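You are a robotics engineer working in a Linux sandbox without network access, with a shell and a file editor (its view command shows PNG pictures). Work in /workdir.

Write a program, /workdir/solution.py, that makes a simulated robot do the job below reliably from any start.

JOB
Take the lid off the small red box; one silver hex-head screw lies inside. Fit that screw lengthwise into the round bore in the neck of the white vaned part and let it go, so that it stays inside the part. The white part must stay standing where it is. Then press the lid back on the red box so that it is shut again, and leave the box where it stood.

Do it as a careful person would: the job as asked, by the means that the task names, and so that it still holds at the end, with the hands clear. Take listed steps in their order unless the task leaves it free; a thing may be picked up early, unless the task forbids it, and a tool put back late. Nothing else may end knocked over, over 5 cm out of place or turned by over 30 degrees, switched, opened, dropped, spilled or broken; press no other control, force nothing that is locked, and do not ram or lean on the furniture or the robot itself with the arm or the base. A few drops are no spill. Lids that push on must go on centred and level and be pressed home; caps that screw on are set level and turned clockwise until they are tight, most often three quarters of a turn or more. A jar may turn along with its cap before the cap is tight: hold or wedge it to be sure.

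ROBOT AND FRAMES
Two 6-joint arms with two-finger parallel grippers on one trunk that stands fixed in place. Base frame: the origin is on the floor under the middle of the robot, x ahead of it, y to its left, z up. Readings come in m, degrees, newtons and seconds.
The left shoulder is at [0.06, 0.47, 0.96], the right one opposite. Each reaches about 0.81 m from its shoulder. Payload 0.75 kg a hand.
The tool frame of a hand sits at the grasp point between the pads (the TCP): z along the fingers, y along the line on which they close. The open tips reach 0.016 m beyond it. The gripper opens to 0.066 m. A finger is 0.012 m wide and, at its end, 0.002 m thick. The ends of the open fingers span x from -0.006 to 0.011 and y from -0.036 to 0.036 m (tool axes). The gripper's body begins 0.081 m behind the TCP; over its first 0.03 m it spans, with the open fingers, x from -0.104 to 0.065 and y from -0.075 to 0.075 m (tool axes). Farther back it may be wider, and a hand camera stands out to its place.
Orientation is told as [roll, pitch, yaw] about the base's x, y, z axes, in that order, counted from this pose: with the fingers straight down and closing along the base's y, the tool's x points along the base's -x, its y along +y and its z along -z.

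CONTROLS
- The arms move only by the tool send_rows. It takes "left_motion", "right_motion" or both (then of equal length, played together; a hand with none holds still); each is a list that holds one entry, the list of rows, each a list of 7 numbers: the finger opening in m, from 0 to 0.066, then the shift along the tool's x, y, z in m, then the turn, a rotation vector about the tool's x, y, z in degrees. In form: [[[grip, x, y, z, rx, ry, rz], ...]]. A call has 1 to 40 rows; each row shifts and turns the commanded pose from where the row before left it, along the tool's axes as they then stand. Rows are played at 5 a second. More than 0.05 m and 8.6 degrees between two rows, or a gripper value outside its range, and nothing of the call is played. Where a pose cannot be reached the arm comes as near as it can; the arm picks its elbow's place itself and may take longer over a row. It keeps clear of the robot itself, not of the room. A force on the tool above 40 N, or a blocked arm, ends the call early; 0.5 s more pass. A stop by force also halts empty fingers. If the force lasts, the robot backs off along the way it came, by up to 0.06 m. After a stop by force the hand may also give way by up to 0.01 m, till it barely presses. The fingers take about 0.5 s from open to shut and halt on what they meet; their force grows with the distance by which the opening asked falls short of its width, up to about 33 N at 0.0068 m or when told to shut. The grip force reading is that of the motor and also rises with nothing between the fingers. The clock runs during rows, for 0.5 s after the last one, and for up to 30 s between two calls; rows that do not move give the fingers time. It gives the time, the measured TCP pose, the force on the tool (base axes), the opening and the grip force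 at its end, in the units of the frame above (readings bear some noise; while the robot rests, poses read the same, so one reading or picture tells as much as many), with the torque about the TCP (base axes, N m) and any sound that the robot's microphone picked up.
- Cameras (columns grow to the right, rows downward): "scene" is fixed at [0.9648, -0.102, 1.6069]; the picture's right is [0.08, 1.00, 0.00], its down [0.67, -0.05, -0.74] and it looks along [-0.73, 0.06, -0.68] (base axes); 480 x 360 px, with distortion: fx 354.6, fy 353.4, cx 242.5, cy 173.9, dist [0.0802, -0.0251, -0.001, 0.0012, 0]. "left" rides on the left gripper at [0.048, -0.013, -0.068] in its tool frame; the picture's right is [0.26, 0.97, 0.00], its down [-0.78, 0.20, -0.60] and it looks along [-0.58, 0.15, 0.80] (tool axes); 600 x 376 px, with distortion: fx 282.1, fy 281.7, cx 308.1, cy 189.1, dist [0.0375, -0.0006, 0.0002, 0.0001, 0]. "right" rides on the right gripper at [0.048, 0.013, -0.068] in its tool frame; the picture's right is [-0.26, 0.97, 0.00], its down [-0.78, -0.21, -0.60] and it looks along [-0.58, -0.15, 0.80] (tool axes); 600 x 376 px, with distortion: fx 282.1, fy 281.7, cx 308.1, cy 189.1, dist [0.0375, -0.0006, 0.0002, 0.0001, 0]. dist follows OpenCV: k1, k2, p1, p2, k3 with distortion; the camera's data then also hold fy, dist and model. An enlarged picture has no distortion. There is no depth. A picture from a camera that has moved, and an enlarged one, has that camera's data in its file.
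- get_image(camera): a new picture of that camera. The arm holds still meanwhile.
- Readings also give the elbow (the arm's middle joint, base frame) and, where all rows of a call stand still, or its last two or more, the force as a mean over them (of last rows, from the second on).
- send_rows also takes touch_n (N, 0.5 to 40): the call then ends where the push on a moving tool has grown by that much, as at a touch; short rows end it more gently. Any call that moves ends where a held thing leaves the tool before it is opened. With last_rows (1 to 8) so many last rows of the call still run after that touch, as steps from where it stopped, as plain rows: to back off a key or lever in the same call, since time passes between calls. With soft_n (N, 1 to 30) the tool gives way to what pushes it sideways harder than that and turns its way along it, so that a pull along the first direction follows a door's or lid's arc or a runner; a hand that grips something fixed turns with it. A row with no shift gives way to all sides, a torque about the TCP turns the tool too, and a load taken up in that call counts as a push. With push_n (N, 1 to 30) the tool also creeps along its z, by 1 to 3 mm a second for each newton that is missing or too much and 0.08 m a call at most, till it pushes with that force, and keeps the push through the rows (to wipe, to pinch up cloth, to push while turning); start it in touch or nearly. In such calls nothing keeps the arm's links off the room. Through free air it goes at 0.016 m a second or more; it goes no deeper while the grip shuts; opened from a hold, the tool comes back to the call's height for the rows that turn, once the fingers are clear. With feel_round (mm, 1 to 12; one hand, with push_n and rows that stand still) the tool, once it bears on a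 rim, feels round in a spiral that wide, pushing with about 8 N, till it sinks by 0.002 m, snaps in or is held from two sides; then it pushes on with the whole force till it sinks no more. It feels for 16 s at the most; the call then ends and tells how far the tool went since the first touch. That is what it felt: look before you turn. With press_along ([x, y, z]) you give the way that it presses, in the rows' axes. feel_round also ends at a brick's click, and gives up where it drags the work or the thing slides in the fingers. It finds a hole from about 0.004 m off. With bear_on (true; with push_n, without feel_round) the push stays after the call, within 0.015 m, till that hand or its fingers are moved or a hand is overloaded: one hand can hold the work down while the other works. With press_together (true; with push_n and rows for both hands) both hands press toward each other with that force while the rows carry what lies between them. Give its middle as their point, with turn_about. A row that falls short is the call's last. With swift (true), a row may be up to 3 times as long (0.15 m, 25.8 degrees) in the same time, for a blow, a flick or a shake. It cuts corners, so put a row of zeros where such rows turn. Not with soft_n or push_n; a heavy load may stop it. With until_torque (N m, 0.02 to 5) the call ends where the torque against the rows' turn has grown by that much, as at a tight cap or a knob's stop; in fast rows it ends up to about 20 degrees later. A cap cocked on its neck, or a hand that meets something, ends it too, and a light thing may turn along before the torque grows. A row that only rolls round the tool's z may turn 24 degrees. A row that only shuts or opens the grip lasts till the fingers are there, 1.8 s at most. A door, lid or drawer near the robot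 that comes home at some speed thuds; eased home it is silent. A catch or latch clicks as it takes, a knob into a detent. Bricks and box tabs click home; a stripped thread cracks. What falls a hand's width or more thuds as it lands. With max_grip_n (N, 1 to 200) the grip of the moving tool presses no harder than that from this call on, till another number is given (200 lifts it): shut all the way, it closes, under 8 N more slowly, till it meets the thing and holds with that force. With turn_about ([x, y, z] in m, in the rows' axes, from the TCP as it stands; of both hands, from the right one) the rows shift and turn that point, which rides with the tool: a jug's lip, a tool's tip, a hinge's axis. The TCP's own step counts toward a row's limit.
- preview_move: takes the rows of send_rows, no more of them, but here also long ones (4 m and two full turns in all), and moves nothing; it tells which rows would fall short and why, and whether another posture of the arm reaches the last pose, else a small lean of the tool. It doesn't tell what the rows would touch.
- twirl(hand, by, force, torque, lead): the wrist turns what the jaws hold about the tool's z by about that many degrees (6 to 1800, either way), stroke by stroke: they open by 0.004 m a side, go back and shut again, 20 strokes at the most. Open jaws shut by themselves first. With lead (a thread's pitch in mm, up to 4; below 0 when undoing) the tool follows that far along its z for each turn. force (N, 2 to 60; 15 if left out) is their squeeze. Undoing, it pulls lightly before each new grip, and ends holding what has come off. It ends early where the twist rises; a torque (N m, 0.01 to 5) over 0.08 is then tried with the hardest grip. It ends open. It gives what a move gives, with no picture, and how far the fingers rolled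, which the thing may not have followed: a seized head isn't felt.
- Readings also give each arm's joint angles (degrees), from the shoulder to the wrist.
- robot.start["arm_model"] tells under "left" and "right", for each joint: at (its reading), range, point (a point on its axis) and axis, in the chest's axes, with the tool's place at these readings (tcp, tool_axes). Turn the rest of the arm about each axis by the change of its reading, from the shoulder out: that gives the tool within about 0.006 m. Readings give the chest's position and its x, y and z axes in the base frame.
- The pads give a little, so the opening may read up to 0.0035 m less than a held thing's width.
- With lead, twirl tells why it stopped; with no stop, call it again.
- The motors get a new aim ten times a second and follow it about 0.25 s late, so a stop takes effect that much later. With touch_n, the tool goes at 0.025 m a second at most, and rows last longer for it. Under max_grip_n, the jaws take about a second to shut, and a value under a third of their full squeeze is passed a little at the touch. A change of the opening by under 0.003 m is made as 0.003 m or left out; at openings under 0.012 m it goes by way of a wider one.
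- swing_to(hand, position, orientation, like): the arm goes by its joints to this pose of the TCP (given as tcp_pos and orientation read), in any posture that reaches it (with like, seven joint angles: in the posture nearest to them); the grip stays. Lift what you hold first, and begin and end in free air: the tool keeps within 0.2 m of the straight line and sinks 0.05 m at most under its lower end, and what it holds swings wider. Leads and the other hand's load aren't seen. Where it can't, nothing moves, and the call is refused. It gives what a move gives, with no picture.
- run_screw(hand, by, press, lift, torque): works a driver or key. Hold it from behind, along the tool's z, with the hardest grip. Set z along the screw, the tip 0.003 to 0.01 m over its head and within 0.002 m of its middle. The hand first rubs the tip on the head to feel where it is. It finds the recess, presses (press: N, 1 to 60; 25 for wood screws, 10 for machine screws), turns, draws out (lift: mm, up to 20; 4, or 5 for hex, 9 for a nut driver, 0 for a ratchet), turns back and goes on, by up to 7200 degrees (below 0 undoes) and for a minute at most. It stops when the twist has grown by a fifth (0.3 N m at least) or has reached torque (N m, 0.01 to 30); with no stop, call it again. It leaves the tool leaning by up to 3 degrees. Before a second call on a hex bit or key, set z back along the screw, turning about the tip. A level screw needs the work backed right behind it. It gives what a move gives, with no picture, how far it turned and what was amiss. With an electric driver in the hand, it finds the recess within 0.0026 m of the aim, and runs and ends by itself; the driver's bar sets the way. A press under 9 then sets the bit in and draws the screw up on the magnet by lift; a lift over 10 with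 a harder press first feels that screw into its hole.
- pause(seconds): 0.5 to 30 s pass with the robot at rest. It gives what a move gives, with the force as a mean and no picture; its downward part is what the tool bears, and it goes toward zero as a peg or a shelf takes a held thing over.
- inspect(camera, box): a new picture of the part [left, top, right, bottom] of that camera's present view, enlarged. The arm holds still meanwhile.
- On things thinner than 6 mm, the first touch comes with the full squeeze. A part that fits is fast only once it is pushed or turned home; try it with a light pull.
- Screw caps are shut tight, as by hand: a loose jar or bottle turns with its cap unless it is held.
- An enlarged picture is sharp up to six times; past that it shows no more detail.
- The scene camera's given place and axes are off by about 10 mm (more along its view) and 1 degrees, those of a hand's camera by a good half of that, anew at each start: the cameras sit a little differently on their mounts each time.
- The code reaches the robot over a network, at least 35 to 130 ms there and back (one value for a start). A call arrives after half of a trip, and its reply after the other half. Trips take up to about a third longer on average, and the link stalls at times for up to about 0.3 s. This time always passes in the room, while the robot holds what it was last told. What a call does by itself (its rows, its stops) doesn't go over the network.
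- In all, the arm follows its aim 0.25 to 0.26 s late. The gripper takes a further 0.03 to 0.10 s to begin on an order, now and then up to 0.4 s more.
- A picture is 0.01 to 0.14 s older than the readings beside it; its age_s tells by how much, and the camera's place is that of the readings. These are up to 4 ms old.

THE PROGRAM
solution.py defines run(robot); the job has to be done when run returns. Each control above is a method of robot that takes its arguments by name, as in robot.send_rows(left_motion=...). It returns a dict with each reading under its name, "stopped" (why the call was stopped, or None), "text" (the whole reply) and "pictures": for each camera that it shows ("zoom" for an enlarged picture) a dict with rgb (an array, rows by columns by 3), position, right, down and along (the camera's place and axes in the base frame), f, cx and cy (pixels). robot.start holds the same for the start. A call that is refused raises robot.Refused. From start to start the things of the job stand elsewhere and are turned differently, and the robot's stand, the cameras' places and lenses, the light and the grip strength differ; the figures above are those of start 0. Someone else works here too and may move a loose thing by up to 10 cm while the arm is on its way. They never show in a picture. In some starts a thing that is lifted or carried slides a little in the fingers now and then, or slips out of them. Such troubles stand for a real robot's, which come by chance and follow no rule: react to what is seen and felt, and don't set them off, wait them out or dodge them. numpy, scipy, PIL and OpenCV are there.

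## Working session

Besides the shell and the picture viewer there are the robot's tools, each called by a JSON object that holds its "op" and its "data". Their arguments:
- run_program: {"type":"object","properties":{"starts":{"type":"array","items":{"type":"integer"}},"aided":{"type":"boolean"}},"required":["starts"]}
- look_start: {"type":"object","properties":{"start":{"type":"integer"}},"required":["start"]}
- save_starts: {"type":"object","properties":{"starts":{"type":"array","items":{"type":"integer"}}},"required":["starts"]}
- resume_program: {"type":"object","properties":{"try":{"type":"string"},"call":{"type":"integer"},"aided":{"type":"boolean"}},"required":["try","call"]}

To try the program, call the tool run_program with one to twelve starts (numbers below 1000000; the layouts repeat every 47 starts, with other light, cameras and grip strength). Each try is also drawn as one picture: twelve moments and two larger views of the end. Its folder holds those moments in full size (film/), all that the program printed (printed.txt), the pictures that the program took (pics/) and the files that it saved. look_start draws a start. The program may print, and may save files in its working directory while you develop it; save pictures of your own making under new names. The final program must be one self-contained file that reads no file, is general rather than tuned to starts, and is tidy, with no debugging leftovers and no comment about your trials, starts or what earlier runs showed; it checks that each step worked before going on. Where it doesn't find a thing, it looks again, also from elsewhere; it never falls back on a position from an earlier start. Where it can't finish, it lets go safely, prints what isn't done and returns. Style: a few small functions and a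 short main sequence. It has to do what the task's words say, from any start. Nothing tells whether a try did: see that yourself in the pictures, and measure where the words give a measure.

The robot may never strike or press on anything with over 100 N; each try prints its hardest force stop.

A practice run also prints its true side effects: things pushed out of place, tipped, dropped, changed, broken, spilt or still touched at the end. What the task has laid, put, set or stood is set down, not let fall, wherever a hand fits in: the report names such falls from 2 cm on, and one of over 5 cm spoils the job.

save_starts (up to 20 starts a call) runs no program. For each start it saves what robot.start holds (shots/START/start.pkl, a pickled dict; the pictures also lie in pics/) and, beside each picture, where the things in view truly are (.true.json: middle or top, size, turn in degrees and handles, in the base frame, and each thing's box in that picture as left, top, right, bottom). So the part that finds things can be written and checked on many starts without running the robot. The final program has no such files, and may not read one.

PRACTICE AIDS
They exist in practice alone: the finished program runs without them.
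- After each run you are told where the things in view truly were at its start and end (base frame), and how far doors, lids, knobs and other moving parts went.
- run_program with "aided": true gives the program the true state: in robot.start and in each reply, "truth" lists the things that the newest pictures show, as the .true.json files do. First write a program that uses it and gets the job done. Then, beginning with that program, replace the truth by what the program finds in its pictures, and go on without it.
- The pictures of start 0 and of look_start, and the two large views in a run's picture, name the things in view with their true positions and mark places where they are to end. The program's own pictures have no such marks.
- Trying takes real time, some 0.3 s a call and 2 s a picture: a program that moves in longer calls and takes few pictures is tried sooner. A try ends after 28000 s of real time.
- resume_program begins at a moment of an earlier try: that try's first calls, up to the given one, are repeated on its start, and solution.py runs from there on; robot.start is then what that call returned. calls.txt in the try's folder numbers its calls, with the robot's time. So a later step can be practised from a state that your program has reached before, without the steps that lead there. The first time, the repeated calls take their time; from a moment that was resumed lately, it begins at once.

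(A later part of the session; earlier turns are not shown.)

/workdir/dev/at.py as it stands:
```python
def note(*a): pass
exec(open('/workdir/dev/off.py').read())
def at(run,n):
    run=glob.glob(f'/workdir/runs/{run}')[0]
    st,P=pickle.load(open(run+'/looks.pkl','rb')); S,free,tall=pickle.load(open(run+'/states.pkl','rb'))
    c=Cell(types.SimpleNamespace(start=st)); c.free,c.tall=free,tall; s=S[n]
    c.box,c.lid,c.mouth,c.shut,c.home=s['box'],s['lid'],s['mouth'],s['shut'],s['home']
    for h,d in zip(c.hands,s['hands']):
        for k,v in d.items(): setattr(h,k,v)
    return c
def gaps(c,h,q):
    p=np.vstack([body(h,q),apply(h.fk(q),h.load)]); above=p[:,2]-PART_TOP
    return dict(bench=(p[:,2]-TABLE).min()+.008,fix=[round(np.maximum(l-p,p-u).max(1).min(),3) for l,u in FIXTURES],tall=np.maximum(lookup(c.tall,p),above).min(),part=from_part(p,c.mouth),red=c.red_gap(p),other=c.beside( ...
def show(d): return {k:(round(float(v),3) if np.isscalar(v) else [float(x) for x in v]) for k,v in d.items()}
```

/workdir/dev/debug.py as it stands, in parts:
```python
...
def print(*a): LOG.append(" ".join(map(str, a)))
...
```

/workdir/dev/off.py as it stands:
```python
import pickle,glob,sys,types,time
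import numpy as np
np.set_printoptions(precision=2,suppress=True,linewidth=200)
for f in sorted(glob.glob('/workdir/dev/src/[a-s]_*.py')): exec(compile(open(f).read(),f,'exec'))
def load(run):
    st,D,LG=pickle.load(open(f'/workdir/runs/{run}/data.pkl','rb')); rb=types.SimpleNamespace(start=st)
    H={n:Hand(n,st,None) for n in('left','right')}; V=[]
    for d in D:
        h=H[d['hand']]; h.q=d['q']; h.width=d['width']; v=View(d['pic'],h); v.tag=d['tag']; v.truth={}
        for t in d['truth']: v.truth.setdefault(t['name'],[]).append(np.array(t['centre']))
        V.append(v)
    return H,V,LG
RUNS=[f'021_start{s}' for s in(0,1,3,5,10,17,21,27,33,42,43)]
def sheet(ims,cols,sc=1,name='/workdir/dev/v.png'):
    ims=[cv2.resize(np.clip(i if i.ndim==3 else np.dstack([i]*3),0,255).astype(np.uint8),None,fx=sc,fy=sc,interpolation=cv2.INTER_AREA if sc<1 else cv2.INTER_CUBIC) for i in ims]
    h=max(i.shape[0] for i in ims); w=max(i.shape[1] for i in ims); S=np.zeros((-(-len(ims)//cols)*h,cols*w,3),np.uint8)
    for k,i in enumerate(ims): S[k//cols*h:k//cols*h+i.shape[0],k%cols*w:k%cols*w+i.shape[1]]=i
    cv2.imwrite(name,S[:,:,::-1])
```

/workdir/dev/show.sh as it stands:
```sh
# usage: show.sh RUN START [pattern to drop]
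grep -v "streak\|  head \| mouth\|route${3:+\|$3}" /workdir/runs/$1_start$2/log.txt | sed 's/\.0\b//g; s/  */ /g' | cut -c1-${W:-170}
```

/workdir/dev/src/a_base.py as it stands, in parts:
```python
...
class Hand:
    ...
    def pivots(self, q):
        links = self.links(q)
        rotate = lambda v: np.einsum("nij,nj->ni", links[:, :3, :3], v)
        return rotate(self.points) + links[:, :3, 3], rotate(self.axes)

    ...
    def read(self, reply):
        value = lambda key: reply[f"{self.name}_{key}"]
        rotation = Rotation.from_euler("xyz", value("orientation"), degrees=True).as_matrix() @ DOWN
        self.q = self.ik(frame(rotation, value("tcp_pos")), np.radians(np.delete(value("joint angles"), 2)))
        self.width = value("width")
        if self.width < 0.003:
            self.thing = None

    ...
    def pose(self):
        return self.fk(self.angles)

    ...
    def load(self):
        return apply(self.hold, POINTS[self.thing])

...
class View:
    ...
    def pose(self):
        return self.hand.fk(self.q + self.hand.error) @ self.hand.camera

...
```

{"op": "run_program", "data": {"starts": [198,182,210,211,212,213,214,215,216,217,218,219], "aided": true}}

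```text
start 198: the program ran to its end; ended at 484 s after 272 calls; force stops 0; side effects: none; picture: runs/136_start198/film.png
truly, at the start (base frame, m): parts box middle [0.372, 0.0, 0.802], turned -90.0 degrees; calibration master middle [0.457, 0.15, 0.86], turned 33.0 degrees; parts box lid middle [0.372, 0.0, 0.835], turned -90.0 degrees; wing nut middle [0.312, 0.35, 0.79], turned -90.0 degrees; swirler casting middle [0.61, -0.085, 0.86], turned 170.0 degrees
truly, at the end (base frame, m): parts box middle [0.374, -0.002, 0.802], turned -90.0 degrees; calibration master middle [0.457, 0.15, 0.86], turned 33.0 degrees
truly, parts that move: camera box data socket slides from 0 (shut) to 0 (open) mm: -0 at the start, -0 to -0 on the way, -0 at the end
cpu 17 sim 484.0 calls 272 | B(374.0 -2.0 802.0 y-90 t0) L~(374.0 -2.0 835.0 y-90 t0) S~(454.0 147.0 834.0 y-109 t94) W(457.0 150.0 860.0 y33 t0)

start 182: the program ran to its end; ended at 1837 s after 1022 calls; force stops 2, the hardest at 40 N; side effects: none; picture: runs/136_start182/film.png
truly, at the start (base frame, m): parts box middle [0.43, 0.052, 0.802], turned -90.0 degrees; calibration master middle [0.353, 0.188, 0.86], turned 97.0 degrees; parts box lid middle [0.43, 0.052, 0.835], turned -90.0 degrees; wing nut middle [0.37, 0.402, 0.79], turned -90.0 degrees
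truly, at the end (base frame, m): parts box middle [0.43, 0.05, 0.802], turned -90.0 degrees; calibration master middle [0.353, 0.188, 0.86], turned 97.0 degrees
truly, parts that move: camera box data socket slides from 0 (shut) to 0 (open) mm: -0 at the start, -0 to -0 on the way, -0 at the end; spray can button slides from 0 (shut) to 4 (open) mm: -0 at the start, -0 to -0 on the way, -0 at the end
fit_screw: stopped in row 1 (left hand): the held thing left the tool; the commanded pose is now the measured 
fit_screw: the screw is not to be seen
fit_screw: the screw is not to be seen
fit_screw: the screw is not to be seen
fit_screw: the screw is not to be seen
fit_screw: the screw is not to be seen
fit_screw: the screw is not to be seen
Not done: fit_screw
put_lid_on: the lid did not snap on
put_lid_on: stopped in row 4 (left hand): the force on the tool passed its limit at 40 N (the readings are fro
clear_hands: stopped in row 3 (left hand): the force on the tool passed its limit at 40 N (the readings are fr
cpu 79 sim 1837.0 calls 1022 | B(430.0 50.0 802.0 y-90 t0) L~(430.0 50.0 835.0 y-90 t0) S~(427.0 90.0 790.0 y48 t119) W(353.0 188.0 860.0 y97 t0)

start 210: the program ran to its end; ended at 439 s after 205 calls; force stops 1, the hardest at 40 N; side effects: none; picture: runs/136_start210/film.png
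truly, at the start (base frame, m): parts box middle [0.43, -0.214, 0.802], turned -90.0 degrees; calibration master middle [0.481, 0.093, 0.86], turned 15.0 degrees; green data cable middle [0.604, 0.341, 1.241]; grey trigger cable middle [0.604, 0.332, 1.27]; data plug middle [0.6, 0.276, 1.226], turned -120.0 degrees; trigger plug middle [0.609, 0.281, 1.268], turned -120.0 degrees; parts box lid middle [0.43, -0.214, 0.835], turned -90.0 degrees; camera box data socket middle [0.629, 0.259, 1.226], slid to -0.0 (shut 0.0, open 0.0); spray can button middle [0.605, 0.665, 0.927], slid to -0.0 (shut 0.0, open 0.004); camera box trigger socket middle [0.637, 0.265, 1.268], slid to 0.0 (shut 0.0, open 0.0); black scanner lead middle [0.712, 0.497, 0.937]; matting spray can middle [0.605, 0.665, 0.848], turned -90.0 degrees; swirler casting middle [0.61, -0.135, 0.86], turned 170.0 degrees; scanner box middle [0.755, 0.291, 1.23], turned -120.0 degrees
truly, at the end (base frame, m): parts box middle [0.43, -0.213, 0.802], turned -90.0 degrees; green data cable middle [0.604, 0.341, 1.241]; data plug middle [0.6, 0.276, 1.226], turned -120.0 degrees; grey trigger cable middle [0.604, 0.332, 1.27]; parts box lid middle [0.43, -0.213, 0.835], turned -90.0 degrees; trigger plug middle [0.609, 0.281, 1.268], turned -120.0 degrees; camera box data socket middle [0.629, 0.259, 1.226], slid to -0.0 (shut 0.0, open 0.0); camera box trigger socket middle [0.637, 0.265, 1.268], slid to 0.0 (shut 0.0, open 0.0)
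truly, parts that move: camera box data socket slides from 0 (shut) to 0 (open) mm: -0 at the start, -0 to -0 on the way, -0 at the end; spray can button slides from 0 (shut) to 4 (open) mm: -0 at the start, -0 to -0 on the way, -0 at the end; camera box trigger socket slides from 0 (shut) to 0 (open) mm: 0 at the start, 0 to 0 on the way, 0 at the end
survey: stopped in row 27 (left hand): the force on the tool passed its limit at 40 N (the readings are from a
cpu 15 sim 438.8 calls 205 | B(430.0 -213.0 802.0 y-90 t0) L(430.0 -213.0 835.0 y-90 t0) S(481.0 91.0 834.0 y-100 t94) W~(481.0 93.0 860.0 y15 t0)

start 211: the program ran to its end; ended at 436 s after 194 calls; force stops 0; side effects: none; picture: runs/136_start211/film.png
truly, at the start (base frame, m): parts box middle [0.448, -0.05, 0.802], turned -90.0 degrees; calibration master middle [0.475, 0.225, 0.86], turned 25.0 degrees; parts box lid middle [0.448, -0.05, 0.835], turned -90.0 degrees; data plug middle [0.65, 0.276, 1.226], turned -120.0 degrees; wing nut middle [0.388, 0.3, 0.79], turned -90.0 degrees; camera box data socket middle [0.679, 0.259, 1.226], slid to -0.0 (shut 0.0, open 0.0); trigger plug middle [0.659, 0.281, 1.268], turned -120.0 degrees; green data cable middle [0.654, 0.341, 1.241]; grey trigger cable middle [0.654, 0.332, 1.27]
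truly, at the end (base frame, m): parts box middle [0.451, -0.049, 0.802], turned -90.0 degrees; calibration master middle [0.475, 0.225, 0.86], turned 25.0 degrees; green data cable middle [0.654, 0.341, 1.241]; data plug middle [0.65, 0.276, 1.226], turned -120.0 degrees; grey trigger cable middle [0.654, 0.332, 1.27]; trigger plug middle [0.659, 0.281, 1.268], turned -120.0 degrees; camera box data socket middle [0.679, 0.259, 1.226], slid to -0.0 (shut 0.0, open 0.0); black link cable middle [0.707, 0.439, 1.161]
truly, parts that move: camera box data socket slides from 0 (shut) to 0 (open) mm: -0 at the start, -0 to -0 on the way, -0 at the end
cpu 51 sim 436.1 calls 194 | B(451.0 -49.0 802.0 y-90 t0) L~(451.0 -49.0 835.0 y-90 t0) S~(473.0 226.0 834.0 y-159 t94) W(475.0 225.0 860.0 y25 t0)

start 212: the program ran to its end; ended at 497 s after 236 calls; force stops 0; side effects: none; picture: runs/136_start212/film.png
truly, at the start (base frame, m): parts box middle [0.43, -0.004, 0.802], turned -90.0 degrees; calibration master middle [0.42, 0.24, 0.86], turned -23.0 degrees; data plug middle [0.6, 0.276, 1.226], turned -120.0 degrees; parts box lid middle [0.43, -0.004, 0.835], turned -90.0 degrees; trigger plug middle [0.609, 0.281, 1.268], turned -120.0 degrees; camera box data socket middle [0.629, 0.259, 1.226], slid to -0.0 (shut 0.0, open 0.0); green data cable middle [0.604, 0.341, 1.241]; grey trigger cable middle [0.604, 0.332, 1.27]; wing nut middle [0.37, 0.346, 0.79], turned -90.0 degrees; black link cable middle [0.657, 0.439, 1.161]; swirler casting middle [0.61, -0.135, 0.86], turned 170.0 degrees; swirler casting middle [0.62, 0.005, 0.86], turned -170.0 degrees
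truly, at the end (base frame, m): parts box middle [0.43, -0.007, 0.802], turned -90.0 degrees; calibration master middle [0.42, 0.24, 0.86], turned -23.0 degrees; green data cable middle [0.604, 0.341, 1.241]; wing nut middle [0.37, 0.346, 0.79], turned -90.0 degrees; data plug middle [0.6, 0.276, 1.226], turned -120.0 degrees; grey trigger cable middle [0.604, 0.332, 1.27]; trigger plug middle [0.609, 0.281, 1.268], turned -120.0 degrees; camera box data socket middle [0.629, 0.259, 1.226], slid to -0.0 (shut 0.0, open 0.0); black link cable middle [0.657, 0.439, 1.161]
truly, parts that move: camera box data socket slides from 0 (shut) to 0 (open) mm: -0 at the start, -0 to -0 on the way, -0 at the end
fit_screw: stopped in row 18 (left hand): the held thing left the tool; the commanded pose is now the measured
cpu 17 sim 496.5 calls 236 | B(430.0 -7.0 802.0 y-90 t0) L~(430.0 -7.0 835.0 y-90 t0) S(422.0 243.0 834.0 y48 t94) W(420.0 240.0 860.0 y-23 t0)

start 213: the program ran to its end; ended at 683 s after 446 calls; force stops 0; side effects: none; picture: runs/136_start213/film.png
truly, at the start (base frame, m): parts box middle [0.38, -0.237, 0.802], turned -90.0 degrees; calibration master middle [0.409, -0.034, 0.86], turned -88.0 degrees; green data cable middle [0.554, 0.341, 1.241]; grey trigger cable middle [0.554, 0.332, 1.27]; data plug middle [0.55, 0.276, 1.226], turned -120.0 degrees; trigger plug middle [0.559, 0.281, 1.268], turned -120.0 degrees; camera box data socket middle [0.579, 0.259, 1.226], slid to -0.0 (shut 0.0, open 0.0); camera box trigger socket middle [0.587, 0.265, 1.268], slid to 0.0 (shut 0.0, open 0.0); parts box lid middle [0.38, -0.237, 0.835], turned -90.0 degrees; black scanner lead middle [0.662, 0.497, 0.937]; scanner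 box middle [0.705, 0.292, 1.23], turned -120.0 degrees; swirler casting middle [0.56, -0.135, 0.86], turned 170.0 degrees
truly, at the end (base frame, m): parts box middle [0.382, -0.236, 0.802], turned -90.0 degrees; calibration master middle [0.409, -0.034, 0.86], turned -88.0 degrees; green data cable middle [0.554, 0.341, 1.241]; data plug middle [0.55, 0.276, 1.226], turned -120.0 degrees; grey trigger cable middle [0.554, 0.332, 1.27]; trigger plug middle [0.559, 0.281, 1.268], turned -120.0 degrees; parts box lid middle [0.382, -0.236, 0.835], turned -90.0 degrees; camera box data socket middle [0.579, 0.259, 1.226], slid to -0.0 (shut 0.0, open 0.0); camera box trigger socket middle [0.587, 0.265, 1.268], slid to 0.0 (shut 0.0, open 0.0); wing nut middle [0.32, 0.113, 0.79], turned -90.0 degrees
truly, parts that move: camera box data socket slides from 0 (shut) to 0 (open) mm: -0 at the start, -0 to -0 on the way, -0 at the end; camera box trigger socket slides from 0 (shut) to 0 (open) mm: 0 at the start, 0 to 0 on the way, 0 at the end
put_lid_on: stopped in row 1 (right hand): the held thing left the tool; the commanded pose is now the measure
cpu 23 sim 683.2 calls 446 | B(382.0 -236.0 802.0 y-90 t0) L(382.0 -236.0 835.0 y-90 t0) S~(412.0 -36.0 834.0 y11 t94) W(409.0 -34.0 860.0 y-88 t0)

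start 214: the program ran to its end; ended at 433 s after 213 calls; force stops 0; side effects: none; picture: runs/136_start214/film.png
truly, at the start (base frame, m): parts box middle [0.43, -0.123, 0.802], turned -90.0 degrees; calibration master middle [0.461, 0.049, 0.86], turned 45.0 degrees; parts box lid middle [0.43, -0.123, 0.835], turned -90.0 degrees; wing nut middle [0.37, 0.227, 0.79], turned -90.0 degrees; swirler casting middle [0.61, -0.085, 0.86], turned 170.0 degrees; swirler casting middle [0.62, 0.055, 0.86], turned -170.0 degrees
truly, at the end (base frame, m): parts box middle [0.431, -0.123, 0.802], turned -90.0 degrees; calibration master middle [0.516, 0.095, 0.86], turned 47.0 degrees; parts box lid middle [0.431, -0.123, 0.835], turned -90.0 degrees
take_lid_off: something has moved beside the white part
cpu 14 sim 433.0 calls 213 | B(431.0 -123.0 802.0 y-90 t0) L(431.0 -123.0 835.0 y-90 t0) S~(516.0 92.0 834.0 y-30 t94) W(516.0 95.0 860.0 y47 t0)

start 215: the program ran to its end; ended at 419 s after 222 calls; force stops 0; side effects: none; picture: runs/136_start215/film.png
truly, at the start (base frame, m): parts box middle [0.545, -0.05, 0.802], turned -90.0 degrees; calibration master middle [0.43, 0.162, 0.86], turned 73.0 degrees; parts box lid middle [0.545, -0.05, 0.835], turned -90.0 degrees; wing nut middle [0.485, 0.3, 0.79], turned -90.0 degrees
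truly, at the end (base frame, m): parts box middle [0.543, -0.051, 0.802], turned -90.0 degrees; calibration master middle [0.43, 0.162, 0.86], turned 73.0 degrees; wing nut middle [0.485, 0.3, 0.79], turned -90.0 degrees
cpu 15 sim 419.3 calls 222 | B(543.0 -51.0 802.0 y-90 t0) L~(543.0 -51.0 835.0 y-90 t0) S~(430.0 159.0 834.0 y-68 t94) W(430.0 162.0 860.0 y73 t0)

start 216: the program ran to its end; ended at 453 s after 203 calls; force stops 0; side effects: none; picture: runs/136_start216/film.png
truly, at the start (base frame, m): parts box middle [0.43, 0.035, 0.802], turned -90.0 degrees; calibration master middle [0.49, 0.269, 0.86], turned -18.0 degrees; data plug middle [0.6, 0.276, 1.226], turned -120.0 degrees; trigger plug middle [0.609, 0.281, 1.268], turned -120.0 degrees; camera box data socket middle [0.629, 0.259, 1.226], slid to -0.0 (shut 0.0, open 0.0); green data cable middle [0.604, 0.341, 1.241]; parts box lid middle [0.43, 0.035, 0.835], turned -90.0 degrees; grey trigger cable middle [0.604, 0.332, 1.27]; camera box trigger socket middle [0.637, 0.265, 1.268], slid to 0.0 (shut 0.0, open 0.0); wing nut middle [0.37, 0.385, 0.79], turned -90.0 degrees; swirler casting middle [0.61, -0.135, 0.86], turned 170.0 degrees; black link cable middle [0.657, 0.439, 1.161]; swirler casting middle [0.62, 0.005, 0.86], turned -170.0 degrees
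truly, at the end (base frame, m): parts box middle [0.436, 0.041, 0.802], turned -90.0 degrees; calibration master middle [0.49, 0.269, 0.86], turned -18.0 degrees; green data cable middle [0.604, 0.341, 1.241]; data plug middle [0.6, 0.276, 1.226], turned -120.0 degrees; grey trigger cable middle [0.604, 0.332, 1.27]; trigger plug middle [0.609, 0.281, 1.268], turned -120.0 degrees; camera box data socket middle [0.629, 0.259, 1.226], slid to -0.0 (shut 0.0, open 0.0); black link cable middle [0.657, 0.439, 1.161]; camera box trigger socket middle [0.637, 0.265, 1.268], slid to 0.0 (shut 0.0, open 0.0)
truly, parts that move: camera box data socket slides from 0 (shut) to 0 (open) mm: -0 at the start, -0 to -0 on the way, -0 at the end; camera box trigger socket slides from 0 (shut) to 0 (open) mm: 0 at the start, 0 to 0 on the way, 0 at the end; spray can button slides from 0 (shut) to 4 (open) mm: -0 at the start, -0 to -0 on the way, -0 at the end
fit_screw: the fingers missed the screw
cpu 17 sim 452.7 calls 203 | B(436.0 41.0 802.0 y-90 t0) L~(436.0 41.0 835.0 y-90 t0) S~(488.0 268.0 834.0 y-92 t94) W(490.0 269.0 860.0 y-18 t0)

start 217: the program ran to its end; ended at 465 s after 271 calls; force stops 0; side effects: none; picture: runs/136_start217/film.png
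truly, at the start (base frame, m): parts box middle [0.431, -0.05, 0.802], turned -90.0 degrees; calibration master middle [0.519, 0.121, 0.86], turned 119.0 degrees; parts box lid middle [0.431, -0.05, 0.835], turned -90.0 degrees; wing nut middle [0.371, 0.3, 0.79], turned -90.0 degrees
truly, at the end (base frame, m): parts box middle [0.431, -0.048, 0.802], turned -90.0 degrees; calibration master middle [0.519, 0.121, 0.86], turned 119.0 degrees
cpu 15 sim 464.6 calls 271 | B(431.0 -48.0 802.0 y-90 t0) L~(431.0 -48.0 835.0 y-90 t0) S~(520.0 119.0 834.0 y-113 t94) W(519.0 121.0 860.0 y119 t0)

start 218: the program ran to its end; ended at 443 s after 229 calls; force stops 0; side effects: none; picture: runs/136_start218/film.png
truly, at the start (base frame, m): parts box middle [0.43, -0.097, 0.802], turned -90.0 degrees; calibration master middle [0.475, 0.125, 0.86], turned 24.0 degrees; parts box lid middle [0.43, -0.097, 0.835], turned -90.0 degrees; data plug middle [0.6, 0.176, 1.226], turned -120.0 degrees; trigger plug middle [0.609, 0.181, 1.268], turned -120.0 degrees; green data cable middle [0.604, 0.241, 1.241]; grey trigger cable middle [0.604, 0.232, 1.27]; wing nut middle [0.37, 0.253, 0.79], turned -90.0 degrees; swirler casting middle [0.61, -0.235, 0.86], turned 170.0 degrees; swirler casting middle [0.62, -0.095, 0.86], turned -170.0 degrees
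truly, at the end (base frame, m): parts box middle [0.429, -0.097, 0.802], turned -90.0 degrees; calibration master middle [0.475, 0.125, 0.86], turned 24.0 degrees; green data cable middle [0.604, 0.241, 1.241]; grey trigger cable middle [0.604, 0.232, 1.27]; data plug middle [0.6, 0.176, 1.226], turned -120.0 degrees; trigger plug middle [0.609, 0.181, 1.268], turned -120.0 degrees; parts box lid middle [0.429, -0.097, 0.835], turned -90.0 degrees; swirler casting middle [0.61, -0.235, 0.86], turned 170.0 degrees
truly, parts that move: spray can button slides from 0 (shut) to 4 (open) mm: -0 at the start, -0 to -0 on the way, -0 at the end; camera box data socket slides from 0 (shut) to 0 (open) mm: -0 at the start, -0 to -0 on the way, -0 at the end; camera box trigger socket slides from 0 (shut) to 0 (open) mm: 0 at the start, 0 to 0 on the way, 0 at the end
cpu 13 sim 443.1 calls 229 | B(429.0 -97.0 802.0 y-90 t0) L(429.0 -97.0 835.0 y-90 t0) S~(475.0 122.0 834.0 y-119 t94) W(475.0 125.0 860.0 y24 t0)

start 219: the program ran to its end; ended at 491 s after 234 calls; force stops 0; side effects: none; picture: runs/136_start219/film.png
truly, at the start (base frame, m): parts box middle [0.48, 0.027, 0.802], turned -90.0 degrees; calibration master middle [0.46, 0.187, 0.86], turned 7.0 degrees; parts box lid middle [0.48, 0.027, 0.835], turned -90.0 degrees; data plug middle [0.65, 0.276, 1.226], turned -120.0 degrees; wing nut middle [0.42, 0.377, 0.79], turned -90.0 degrees; green data cable middle [0.654, 0.341, 1.241]
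truly, at the end (base frame, m): parts box middle [0.48, 0.027, 0.802], turned -90.0 degrees; calibration master middle [0.492, 0.236, 0.86], turned 6.0 degrees; green data cable middle [0.654, 0.341, 1.241]; data plug middle [0.65, 0.276, 1.226], turned -120.0 degrees
truly, parts that move: camera box data socket slides from 0 (shut) to 0 (open) mm: -0 at the start, -0 to -0 on the way, -0 at the end
take_lid_off: the white part has been moved
cpu 26 sim 490.8 calls 234 | B(480.0 27.0 802.0 y-90 t0) L~(480.0 27.0 835.0 y-90 t0) S~(494.0 236.0 835.0 y-105 t86) W(492.0 236.0 860.0 y6 t0)
```

```bash
cd /workdir && W=190 bash dev/show.sh 136 182 | sed -n '/done take_lid_off/,$p' | cut -c1-190 | head -70; echo; W=190 bash dev/show.sh 136 210 | head -8; echo;  W=190 bash dev/show.sh 136 212 | sed -n '/done take_lid_off/,/done fit/p'
```

```text
106 done take_lid_off B(439 67 802 y-91 t0) L(478 224 790 y-89 t0) S(439 81 793 y-90 t0) W(353 188 860 y97 t0)
115 screw True [-0.8 14.3] 0.9 B(439 67 802 y-91 t0) L(478 224 790 y-89 t0) S(439 81 793 y-90 t0) W(353 188 860 y97 t0)
129 located box left [7.2 1.1] -0.4 [ 0.1 -0.1 -0.3 -0.8 -1.2 -0. ] ('off', array([12.3, -3.9]))
134 at screw left [ 0.1 -12. 17. ] [ -0.7 0. -57. ] [-0.5 0.3 0.1] B(439 67 802 y-91 t0) L(478 224 790 y-89 t0) S(439 81 793 y-90 t0) W(353 188 860 y97 t0)
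136 gripped screw 0.0085 B(439 67 802 y-91 t0) L(478 224 790 y-89 t0) S(440 81 793 y-90 t1) W(353 188 860 y97 t0)
 TEXT 138 stopped in row 1 (left hand): the held thing left the tool; the commanded pose is now the measured one
fit_screw: stopped in row 1 (left hand): the held thing left the tool; the commanded pose is now the measured one
138 B(439 67 802 y-91 t0) L(478 224 790 y-89 t0) S(445 88 812 y107 t94) W(353 188 860 y97 t0)
143 done clear_hands B(439 67 802 y-91 t0) L(478 224 790 y-89 t0) S(445 88 812 y107 t94) W(353 188 860 y97 t0)
192 glance 11 t94) W(353 188 860 y97 t0)
fit_screw: the screw is not to be seen
234 B(439 67 802 y-91 t0) L(478 224 790 y-89 t0) S(445 88 812 y107 t94) W(353 188 860 y97 t0)
236 done clear_hands B(439 67 802 y-91 t0) L(478 224 790 y-89 t0) S(445 88 812 y107 t94) W(353 188 860 y97 t0)
fit_screw: the screw is not to be seen
322 B(439 67 802 y-91 t0) L(478 224 790 y-89 t0) S(445 88 812 y107 t94) W(353 188 860 y97 t0)
324 done clear_hands B(439 67 802 y-91 t0) L(478 224 790 y-89 t0) S(445 88 812 y107 t94) W(353 188 860 y97 t0)
fit_screw: the screw is not to be seen
410 B(439 67 802 y-91 t0) L(478 224 790 y-89 t0) S(445 88 812 y107 t94) W(353 188 860 y97 t0)
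412 done clear_hands B(439 67 802 y-91 t0) L(478 224 790 y-89 t0) S(445 88 812 y107 t94) W(353 188 860 y97 t0)
fit_screw: the screw is not to be seen
498 B(439 67 802 y-91 t0) L(478 224 790 y-89 t0) S(445 88 812 y107 t94) W(353 188 860 y97 t0)
500 done clear_hands B(439 67 802 y-91 t0) L(478 224 790 y-89 t0) S(445 88 812 y107 t94) W(353 188 860 y97 t0)
fit_screw: the screw is not to be seen
592 B(439 67 802 y-91 t0) L(478 224 790 y-89 t0) S(445 88 812 y107 t94) W(353 188 860 y97 t0)
594 done clear_hands B(439 67 802 y-91 t0) L(478 224 790 y-89 t0) S(445 88 812 y107 t94) W(353 188 860 y97 t0)
fit_screw: the screw is not to be seen
681 B(439 67 802 y-91 t0) L(478 224 790 y-89 t0) S(445 88 812 y107 t94) W(353 188 860 y97 t0)
683 done clear_hands B(439 67 802 y-91 t0) L(478 224 790 y-89 t0) S(445 88 812 y107 t94) W(353 188 860 y97 t0)
Not done: fit_screw
683 shutting left 0
695 located box left [-11. 2.1] 0.1 [-0.1 -0.2 -0.1 0.7 0.1 0. ] ('off', array([ 1.3, -1.8]))
715 located lid left [ 1.5 -1. ] 0.3 [ 0. -0.3 -0.1 0.5 -0. 0. ] ('off', array([ 1., -3.]))
722 gripped lid 0.049 B(439 67 802 y-91 t0) L(476 225 790 y-89 t0) S(445 88 812 y107 t94) W(353 188 860 y97 t0)
726 held lid [ 0.7 0.2 -9.8] [0. 0.4 0.2] [0.1 0.1 0.2]
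729 landed [ 0.9 -4.1 11.1] B(440 67 802 y-91 t0) L(439 63 850 y-90 t9) S(449 86
732 pressed 14 [-3. -3.6 8.8] B(440 67 802 y-91 t0) L(436 64 848 y-90 t12) S(448 8
735 rim [13.1 -0.6] -1.4 [ -3.7 2.3 -11.2] [-1.7 12. -1.5] 120 0.52 ('true', array([-5., -3.]), 1, 13)
737 rim [23.8 -6.6] 0.2 [ 4. 6.3 -14.3] [-3.4 -0.3 -2.6] 124 1.03 ('true', array([-5., -4.]), 1, 13)
740 rim [-5.5 -1.4] 0.5 [-5.9 -1.2 1.2] [-0. -0. 0.] 78 0.56 ('true', array([-5., -4.]), 1, 13)
744 landed [ 2. -1.8 9.8] B(440 67 802 y-91 t0) L(443 63 849 y-90 t13) S(452 8
747 pressed 14 [-2.1 -0.1 7.9] B(441 67 802 y-91 t0) L(439 64 848 y-90 t16) S(451 8
751 rim [28.9 -0.4] 1.8 [ 6.2 -0.6 -12.3] [-0.1 2.7 -0.6] 115 1.24 ('true', array([-3., -2.]), 1, 16)
753 rim [40.4 26.1] -0.6 [-4.6 -1.8 -1.5] [0.2 1.1 0.3] 123 0.84 ('true', array([-3., -2.]), 1, 16)
757 landed [-1. 0.8 -5. ] B(441 67 802 y-91 t0) L(396 40 835 y-89 t16) S(452 8
760 pressed 14 [ -6.6 2. -11.8] B(441 67 802 y-91 t0) L(391 41 829 y-90 t28) S(452 8
764 rim [-1.3 21. ] 0.1 [-48.1 -2.9 -0.3] [ 0. -0.2 0.9] 143 1.2 ('true', array([-47., -27.]), 1, 29)
767 rim [-8.1 0.3] -0.4 [ -7.3 2.6 -26.9] [-0.1 -0. -0.1] 98 1.54 ('true', array([-47., -28.]), 1, 29)
770 rim [-38.5 -29.4] 10.2 [-48.3 -32. -0. ] [ 0. -0. -0.2] 112 0.46 ('true', array([-47., -28.]), 1, 29)
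773 rim [89.1 -0. ] -0 [ 38.4 6.5 -31.8] [ 6.1 -10.5 6.7] 95 1.35 ('true', array([-47., -28.]), 1, 29)
782 rim [0. 0.] 0 [-13. -0.2 0.1] [-0. 0. -1.3] 60 0.3 ('true', array([-47., -28.]), 1, 29)
782 rim [0. 0.] 0 [-11.3 -11.7 -0.1] [-0. 0. -0.1] 115 0.26 ('true', array([-47., -28.]), 1, 29)
786 landed [-0.9 0.9 -5. ] B(441 67 802 y-91 t0) L(394 40 837 y-90 t30) S(452 8
789 pressed 14 [ -7.8 6.5 -20.1] B(450 69 802 y-89 t0) L(386 46 821 y-91 t29) S(460 8
793 rim [-1.1 0.7] -0 [-61.6 -20. -1.1] [-0.2 0.1 -0.7] 88 1.43 ('true', array([-64.9, -22.4]), -2, 29)
796 rim [ 26.3 -14.1] 0.4 [ -0.9 -5.5 -16.7] [0. 0. 0.3] 86 5.14 ('true', array([-64.9, -22.4]), -2, 29)
799 rim [-55.2 -30.6] 12.9 [-62. -35.3 -0.1] [ 0. 0. -0.7] 121 0.31 ('true', array([-64.9, -22.4]), -2, 29)
803 rim [-28.4 2.9] -3.3 [ -1. -9.5 -17.2] [0.1 0.1 1. ] 108 2.03 ('true', array([-64.9, -22.4]), -2, 29)
812 rim [0. 0.] 0 [-4.1 -7. 0.1] [-0. 0. -1.3] 56 0.31 ('true', array([-63.9, -22.4]), -2, 29)
812 rim [0. 0.] 0 [ -2.4 -14.8 0. ] [-0.1 0.1 0.1] 121 1.06 ('true', array([-63.9, -22.4]), -2, 29)
817 rim [0. 0.] 0 [ -3.7 -10.9 0.1] [-0. 0. -0.1] 78 0.57 ('true', array([-63.9, -22.4]), -2, 29)
821 landed [-3.4 -0. -3.5] B(450 69 802 y-89 t0) L(382 47 838 y-90 t30) S(461 8
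824 pressed 14 [ -9.8 7.1 -23.6] B(450 69 802 y-89 t0) L(375 55 818 y-90 t28) S(461 8
827 rim [-14.1 33.6] 15.5 [-71.7 61. -26.1] [ 0.6 0.1 25.9] 103 3.53 ('true', array([-75.9, -14.7]), -1, 28)
829 rim [ 31.6 -21.3] 1 [ 3.4 5.5 -21.4] [-0. 0. 0.2] 92 5.46 ('true', array([-75.9, -14.7]), -1, 28)
832 rim [0.2 0.6] 0.1 [-69.7 -16.3 0.6] [ 0. 0. -1.1] 114 0.5 ('true', array([-74.9, -15.7]), -1, 28)
835 rim [-2.9 3.1] -0.2 [ -3. -6.9 -11.9] [ 0. -0. 1.4] 95 2.04 ('true', array([-74.9, -15.7]), -1, 28)
844 rim [0. 0.] 0 [ 0.8 -15. 0.1] [-0.1 0.2 -0.2] 132 2.31 ('true', array([-74.9, -15.7]), -1, 28)
849 rim [0. 0.] 0 [ -0.3 -10.2 0.1] [-0.1 0.1 -0.3] 87 1.13 ('true', array([-74.9, -15.7]), -1, 29)
849 rim [0. 0.] 0 [ 8.3 -26. 0.1] [ -0. 0. -17.1] 68 1.83 ('true', array([-74.9, -15.7]), -1, 29)
856 rim [ 0.7 -14.2] -0 [-31.9 -15.6 -0.2] [-0. 0. -5.2] 40 0.9 ('true', array([-74.9, -15.7]), -2, 29)

 TEXT 22 stopped in row 27 (left hand): the force on the tool passed its limit at 40 N (the readings are from after the stop); the commanded pose is now the measured one
survey: stopped in row 27 (left hand): the force on the tool passed its limit at 40 N (the readings are from after the stop); the commanded pose is now the measured one
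 22 B(430 -214 802 y-90 t0) L(430 -214 835 y-90 t0) W(481 93 860 y15 t0)
 26 done clear_hands B(430 -214 802 y-90 t0) L(430 -214 835 y-90 t0) W(481 93 860 y15 t0)
 72 calibrated 10 0.63 [ 0.2 0.3 -0.5 -2.6 2.2 -0.4] [ 0.1 0. -0. 1.3 -1.4 -2.7]
 72 done survey B(430 -214 802 y-90 t0) L(430 -214 835 y-90 t0) W(481 93 860 y15 t0)
 72 plan right [ 53.6 57. 63.8 -74.4 -19.3 -3.2] 66 0
 74 located box right [-2.5 0.6] 0 [-0. -0.2 -0. 0.6 0.4 0. ] ('off', array([0.2, 5.5]))

113 done take_lid_off B(441 -8 802 y-66 t0) L(354 -99 790 y-70 t0) W(420 240 860 y-23 t0)
115 screw True [ 1.9 16.5] -4.5 B(441 -8 802 y-66 t0) L(354 -99 790 y-70 t0) S(435 8 793 y-69 t0) W(420 240 860 y-23 t0)
123 located box left [3.3 3.4] -0.8 [ 0.1 0.1 0. -0.4 -0. -0. ] ('off', array([5.9, 5.8]))
130 at screw left [ -0.1 -16.8 17.4] [ 0.7 -7.9 -56.4] [ 1.3 1.5 -0.3] B(441 -8 802 y-67 t0) L(354 -99 790 y-70 t0) S(435 9 793 y-70 t0) W(420 240 860 y-23 t0)
132 gripped screw 0.0084 B(441 -8 802 y-67 t0) L(354 -99 790 y-70 t0) S(439 10 794 y-73 t3) W(420 240 860 y-23 t0)
 TEXT 134 stopped in row 18 (left hand): the held thing left the tool; the commanded pose is now the measured one
fit_screw: stopped in row 18 (left hand): the held thing left the tool; the commanded pose is now the measured one
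134 B(439 -5 802 y-68 t0) L(354 -99 790 y-70 t0) S(430 -15 791 y105 t60) W(420 240 860 y-23 t0)
138 done clear_hands B(439 -5 802 y-68 t0) L(354 -99 790 y-70 t0) S(430 -15 791 y105 t60) W(420 240 860 y-23 t0)
140 screw True [-13.3 -7.8] 178.6 B(439 -5 802 y-68 t0) L(354 -99 790 y-70 t0) S(430 -15 791 y105 t60) W(420 240 860 y-23 t0)
156 located box left [7. 9.4] -1 [ 0.2 -0.1 0.1 -0.8 0.2 0. ] ('off', array([5., 8.]))
163 at screw left [ -2.3 -14.5 18.3] [ 13.9 15.7 -53. ] [-1.1 -0.4 2. ] B(437 -4 802 y-68 t0) L(354 -99 790 y-70 t0) S(428 -14 791 y105 t60) W(420 240 860 y-23 t0)
165 gripped screw 0.0081 B(437 -3 802 y-68 t0) L(354 -99 790 y-70 t0) S(429 -14 791 y107 t60) W(420 240 860 y-23 t0)
178 over bore B(437 -3 802 y-68 t0) L(354 -99 790 y-70 t0) S(427 238 984 y-62 t91) W(420 240 860 y-23 t0)
180 in bore 0.0081 [ 0. -1.7 -0.9] B(437 -3 802 y-68 t0) L(354 -99 790 y-70 t0) S(427 236 944 y-67 t92) W(420 240 860 y-23 t0)
182 released 0.0262 B(437 -3 802 y-68 t0) L(354 -99 790 y-70 t0) S(422 243 834 y32 t93) W(420 240 860 y-23 t0)
183 released 0 B(437 -3 802 y-68 t0) L(354 -99 790 y-70 t0) S(422 243 834 y48 t94) W(420 240 860 y-23 t0)
187 clutter [7, 0, 0, 0]
187 done fit_screw B(437 -3 802 y-68 t0) L(354 -99 790 y-70 t0) S(422 243 834 y48 t94) W(420 240 860 y-23 t0)
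```

```bash
cd /workdir && W=190 bash dev/show.sh 136 213 | sed -n '/done fit_screw/,/done put_lid/p'; echo;  W=190 bash dev/show.sh 136 216 | sed -n '/done take_lid_off/,/done fit/p'; cat dev/lk.py
```

```text
229 done fit_screw B(391 -245 802 y-51 t0) L(289 -132 790 y-79 t0) S~(412 -36 834 y11 t94) W(409 -34 860 y-88 t0)
233 shutting right 0
243 located box right [-3.7 -3.2] -0.3 [ 0. 0.2 0. -0.5 -0.2 0. ] ('off', array([ 4.9, -2.4]))
267 located lid right [-0.2 -0.9] 0 [ 0. -0. -0. -0.4 -0. 0. ] ('off', array([ 5.9, -0.1]))
274 gripped lid 0.049 B(391 -245 802 y-51 t0) L(290 -132 790 y-79 t0) S~(412 -36 834 y11 t94) W(409 -34 860 y-88 t0)
277 held lid [ -0. 0.1 -11.1] [0.1 0.6 0.1] [0.1 0.1 0.2]
 TEXT 279 stopped in row 1 (right hand): the held thing left the tool; the commanded pose is now the measured one
put_lid_on: stopped in row 1 (right hand): the held thing left the tool; the commanded pose is now the measured one
279 B(391 -245 802 y-51 t0) L(392 -248 837 y-51 t0) S~(412 -36 834 y11 t94) W(409 -34 860 y-88 t0)
283 done clear_hands B(391 -245 802 y-51 t0) L(392 -248 837 y-51 t0) S~(412 -36 834 y11 t94) W(409 -34 860 y-88 t0)
337 rim [-0.9 -2.4] -0 [ 0.5 -2.7 -1.4] [-0.2 -0.3 0.2] 137 0.15 ('true', array([-1.1, -3. ]), 0, 0)
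337 rim [-8.5 -0. ] 0.3 [-4.2 -0.2 -1.5] [0. 0. 0.4] 137 0.23 ('true', array([-1.1, -3. ]), 0, 0)
337 rim [-8.5 -0. ] 0.3 [-4.2 -0.2 -1.5] [0. 0. 0.3] 137 0.23 ('true', array([-1.1, -3. ]), 0, 0)
337 rim [-0.7 4.3] -0.2 [ 0.5 4. -1.3] [-0.2 -0.2 -0.1] 137 0.15 ('true', array([-1.1, -3. ]), 0, 0)
337 rim [-0.8 -3.3] 0.1 [ 0.5 -3.5 -1.3] [-0.2 -0.3 0.3] 137 0.17 ('true', array([-1.1, -3. ]), 0, 0)
342 gripped lid 0.049 B(391 -245 802 y-51 t0) L(391 -247 835 y-51 t0) S~(412 -36 834 y11 t94) W(409 -34 860 y-88 t0)
355 laid lid [-100. 120.] B(391 -245 802 y-51 t0) L(297 -128 790 y-81 t0) S~(412 -36 834 y11 t94) W(409 -34 860 y-88 t0)
359 shutting right 0
369 located box right [-2.2 4.6] -0.3 [-0. 0.2 0. -0.3 -0.3 -0. ] ('off', array([ 4.9, -1.2]))
395 located lid right [4.9 3.3] 0.2 [ 0. -0. -0. -0.5 -0.1 0. ] ('off', array([6. , 0.5]))
402 gripped lid 0.049 B(391 -245 802 y-51 t0) L(297 -128 790 y-81 t0) S~(412 -36 834 y11 t94) W(409 -34 860 y-88 t0)
405 held lid [-0.2 0. -1. ] [ 0.2 -0.2 -0. ] [0.1 0.1 0.2]
408 landed [2. 1.1 2.1] B(393 -245 802 y-51 t0) L(392 -244 836 y-51 t1) S~(412
 TEXT 409 heard: snap
409 pressed 14 [0.7 0.5 1.2] B(391 -245 802 y-52 t0) L(391 -245 835 y-51 t0) S~(412
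412 done put_lid_on B(391 -245 802 y-52 t0) L(391 -245 835 y-51 t0) S~(412 -36 834 y11 t94) W(409 -34 860 y-88 t0)

 88 done take_lid_off B(436 40 802 y-90 t0) L(328 178 790 y-91 t0) S(436 54 793 y-87 t0) W(490 269 860 y-18 t0)
 94 screw True [-0.8 14.9] 1.6 B(436 40 802 y-90 t0) L(328 178 790 y-91 t0) S(436 54 793 y-87 t0) W(490 269 860 y-18 t0)
100 located box left [ 0.5 -1.2] -0.3 [-0. 0. 0. 0.4 0. 0. ] ('off', array([4.4, 0.3]))
107 at screw left [ 0.1 -18. 17. ] [ -0.4 0. -57. ] [ 0.1 -0.2 1.4] B(436 40 802 y-90 t0) L(328 178 790 y-91 t0) S(436 54 793 y-87 t0) W(490 269 860 y-18 t0)
109 gripped screw 0 B(435 40 802 y-89 t0) L(328 178 790 y-91 t0) S(434 55 793 y-87 t0) W(490 269 860 y-18 t0)
fit_screw: the fingers missed the screw
109 B(435 40 802 y-89 t0) L(328 178 790 y-91 t0) S(434 55 793 y-87 t0) W(490 269 860 y-18 t0)
117 done clear_hands B(435 40 802 y-89 t0) L(328 178 790 y-91 t0) S(434 55 793 y-87 t0) W(490 269 860 y-18 t0)
119 screw True [-2.2 15.1] 1 B(435 40 802 y-89 t0) L(328 178 790 y-91 t0) S(434 55 793 y-87 t0) W(490 269 860 y-18 t0)
125 located box left [ 1.2 -0.2] -0.7 [ 0. 0.1 0. 0.3 -0. -0. ] ('off', array([5.1, 0.8]))
132 at screw left [ 0.3 -18. 17.2] [ -2.3 0. -57. ] [ 1.6 1.3 -1.7] B(437 41 802 y-89 t0) L(328 178 790 y-91 t0) S(435 55 793 y-87 t0) W(490 269 860 y-18 t0)
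134 gripped screw 0.0082 B(437 41 802 y-89 t0) L(328 178 790 y-91 t0) S(433 55 793 y-90 t0) W(490 269 860 y-18 t0)
143 over bore B(437 41 802 y-89 t0) L(328 178 790 y-91 t0) S(489 269 983 y-10 t82) W(490 269 860 y-18 t0)
145 in bore 0.0082 [ 0.2 0.9 -1.5] B(437 41 802 y-89 t0) L(328 178 790 y-91 t0) S(489 270 942 y-10 t82) W(490 269 860 y-18 t0)
147 released 0.0261 B(437 41 802 y-89 t0) L(328 178 790 y-91 t0) S(488 268 834 y-92 t94) W(490 269 860 y-18 t0)
148 released 0 B(437 41 802 y-89 t0) L(328 178 790 y-91 t0) S(488 268 834 y-92 t94) W(490 269 860 y-18 t0)
156 clutter [18, 0, 0, 0]
156 done fit_screw B(437 41 802 y-89 t0) L(328 178 790 y-91 t0) S~(488 268 834 y-92 t94) W(490 269 860 y-18 t0)
def note(*a): print(*a)
exec(open('/workdir/dev/off.py').read())
def looks(run):
    run=glob.glob(f'/workdir/runs/{run}')[0]
    st,P=pickle.load(open(run+'/looks.pkl','rb')); c=Cell(types.SimpleNamespace(start=st)); out={}
    def get(n):
        d=[p for p in P if p['n']==n][0]; h=[h for h in c.hands if h.name==d['hand']][0]
        h.q,h.width,h.error,h.usual_error,h.camera=d['q'],d['width'],d['error'],d['usual'],d['camera']
        v=View(d['pic'],h); v.truth=d['truth']; v.n=n; return v
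    return c,get,[p['n'] for p in P]
def lab(v,im=None):
    im=np.ascontiguousarray(np.clip(v.rgb if im is None else im,0,255).astype(np.uint8)); cv2.putText(im,f'{v.n} {v.hand.name}',(5,20),0,.7,(255,255,0),2); return im
if __name__=='__main__':
    c,get,ns=looks(sys.argv[1]); print(ns)
    sel=[n for n in ns if int(sys.argv[2])<=n<=int(sys.argv[3])]
    sheet([lab(get(n)) for n in sel],3,float(sys.argv[4]) if len(sys.argv)>4 else .75)
```

```bash
cd /workdir && cat > dev/t_210.py <<'E'
exec(open('/workdir/dev/at.py').read())
np.set_printoptions(precision=3,suppress=True,linewidth=200)
for run,ns in (('136_start210',(21,22,23)),):
    S=pickle.load(open(f'/workdir/runs/{run}/states.pkl','rb'))[0]
    err=S[80]['hands'][0]['usual_error']
    for n in ns:
        c=at(run,n); c.tall=c.tall; c.mouth=S[80]['mouth']; h=c.hands[0]
        print(n,S[n]['call'],S[n]['force'],h.pose[:3,3],np.degrees(h.q),show(gaps(c,h,h.q+err)), 'elbow',h.pivots(h.q+err)[0][2],'wrist',h.pivots(h.q+err)[0][4])
S=pickle.load(open(f'/workdir/runs/136_start212/states.pkl','rb'))[0]
for n in (132,133,134): print(n,S[n]['truth']['boxed bolt'],at('136_start212',n+1).hands[0].pose[:3,3])
S=pickle.load(open(f'/workdir/runs/136_start182/states.pkl','rb'))[0]
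for n in (136,137,138): print(n,S[n]['truth']['boxed bolt'],at('136_start182',n+1).hands[0].pose[:3,3])
E
python3 dev/t_210.py; grep -n "force on the tool" runs/127_start150/log.txt | cut -c1-150; python3 dev/lk.py 136_start182 143 200 0.7
```

```text
21 get_image [None, None] [ 0.211 -0.175  1.035] [  88.867   47.375   36.978  -48.584   67.424 -165.231] {'bench': 0.233, 'fix': [0.267, 0.318, 0.215, 0.175], 'tall': 0.311, 'part': 0.316, 'red': 1.0, 'other': inf} elbow [0.064 0.208 1.118] wrist [ 0.069 -0.09   1.148]
22 send_rows [[-0.1, 1.9, 1.7], [-1.6, -0.7, -2.3]] [ 0.211 -0.175  1.035] [  88.867   47.375   36.978  -48.584   67.424 -165.231] {'bench': 0.233, 'fix': [0.267, 0.318, 0.215, 0.175], 'tall': 0.311, 'part': 0.316, 'red': 1.0, 'other': inf} elbow [0.064 0.208 1.118] wrist [ 0.069 -0.09   1.148]
23 swing_to [[1.5, -6.9, 7.6], [-1.4, -0.6, -1.1]] [ 0.298 -0.137  1.011] [ 73.02   44.88   36.377 -15.657  68.411 -51.578] {'bench': 0.204, 'fix': [0.184, 0.229, 0.208, 0.146], 'tall': 0.22, 'part': 0.219, 'red': 1.0, 'other': inf} elbow [0.134 0.226 1.129] wrist [ 0.219 -0.058  1.175]
132 {'name': 'boxed bolt', 'centre': [0.439, 0.01, 0.794], 'size': [0.058, 0.02, 0.017], 'yaw': -73.0, 'tilt': 3, 'foot_top_z': [0.784, 0.803], 'old': ''} [ 0.45  -0.001  0.804]
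133 {'name': 'boxed bolt', 'centre': [0.439, 0.01, 0.856], 'size': [0.058, 0.02, 0.017], 'yaw': -73.0, 'tilt': 3, 'foot_top_z': [0.847, 0.865], 'old': ''} [ 0.45  -0.002  0.867]
134 {'name': 'boxed bolt', 'centre': [0.43, -0.015, 0.791], 'size': [0.058, 0.02, 0.017], 'yaw': 105.0, 'tilt': 60, 'foot_top_z': [0.777, 0.806], 'old': ''} [0.397 0.06  0.968]
136 {'name': 'boxed bolt', 'centre': [0.44, 0.081, 0.793], 'size': [0.058, 0.02, 0.017], 'yaw': -90.0, 'tilt': 1, 'foot_top_z': [0.784, 0.802], 'old': ''} [0.45  0.066 0.801]
137 {'name': 'boxed bolt', 'centre': [0.447, 0.084, 0.814], 'size': [0.058, 0.02, 0.017], 'yaw': -45.0, 'tilt': 86, 'foot_top_z': [0.784, 0.844], 'old': ''} [0.445 0.069 0.862]
138 {'name': 'boxed bolt', 'centre': [0.445, 0.088, 0.812], 'size': [0.058, 0.02, 0.017], 'yaw': 107.0, 'tilt': 94, 'foot_top_z': [0.783, 0.842], 'old': ''} [0.445 0.068 0.866]
58:   TEXT 217 stopped in row 2 (right hand): the force on the tool passed its limit at 40 N (the readings are from after the stop); the commanded pos
59:put_lid_on: stopped in row 2 (right hand): the force on the tool passed its limit at 40 N (the readings are from after the stop); the commanded pos
[4, 6, 8, 11, 13, 15, 18, 20, 23, 26, 29, 33, 35, 38, 41, 43, 46, 58, 67, 115, 119, 129, 151, 160, 172, 194, 198, 200, 202, 205, 207, 209, 212, 214, 217, 219, 222, 224, 226, 229, 231, 233, 246, 251, 260, 282, 286, 288, 290, 293, 295, 297, 300, 302, 305, 307, 310, 312, 314, 317, 319, 321, 332, 337, 348, 370, 374, 376, 378, 381, 383, 385, 388, 390, 393, 395, 398, 400, 402, 405, 407, 409, 420, 427, 436, 458, 462, 464, 466, 469, 471, 473, 476, 478, 481, 483, 486, 488, 490, 493, 495, 497, 506, 517, 530, 552, 556, 558, 560, 563, 565, 567, 570, 572, 575, 577, 580, 582, 584, 587, 589, 591, 602, 607, 619, 641, 645, 647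, 649, 652, 654, 656, 659, 661, 664, 666, 669, 671, 673, 676, 678, 680, 685, 695, 697, 715, 726, 735, 737, 740, 751, 753, 764, 767, 770, 773, 777, 779, 781, 793, 796, 799, 803, 807, 809, 811, 814, 816, 827, 829, 832, 835, 839, 841, 843, 846, 848, 851, 853, 855, 894, 904, 906, 928, 938, 940, 958, 968, 985, 988, 998, 1019]
```

View /workdir/dev/v.png

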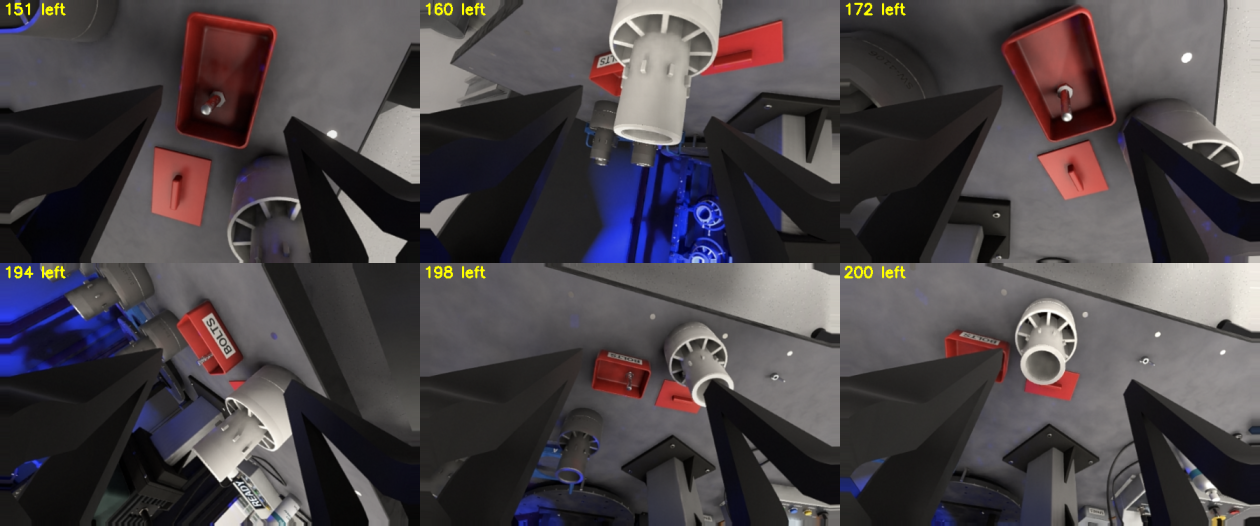

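```bash
cd /workdir && cat > solution.py <<'E'
def run(robot):
    print(robot.start["text"])
    for c in ("scene", "left", "right"):
        robot.get_image(camera=c)
E
sed -n 18,25p runs/136_start210/calls.txt
```

```text
18 37.9 s get_image
19 46.7 s send_rows
20 47.9 s send_rows
21 48.0 s get_image
22 54.1 s send_rows
23 54.9 s swing_to
24 63.6 s send_rows
25 65.3 s send_rows
```

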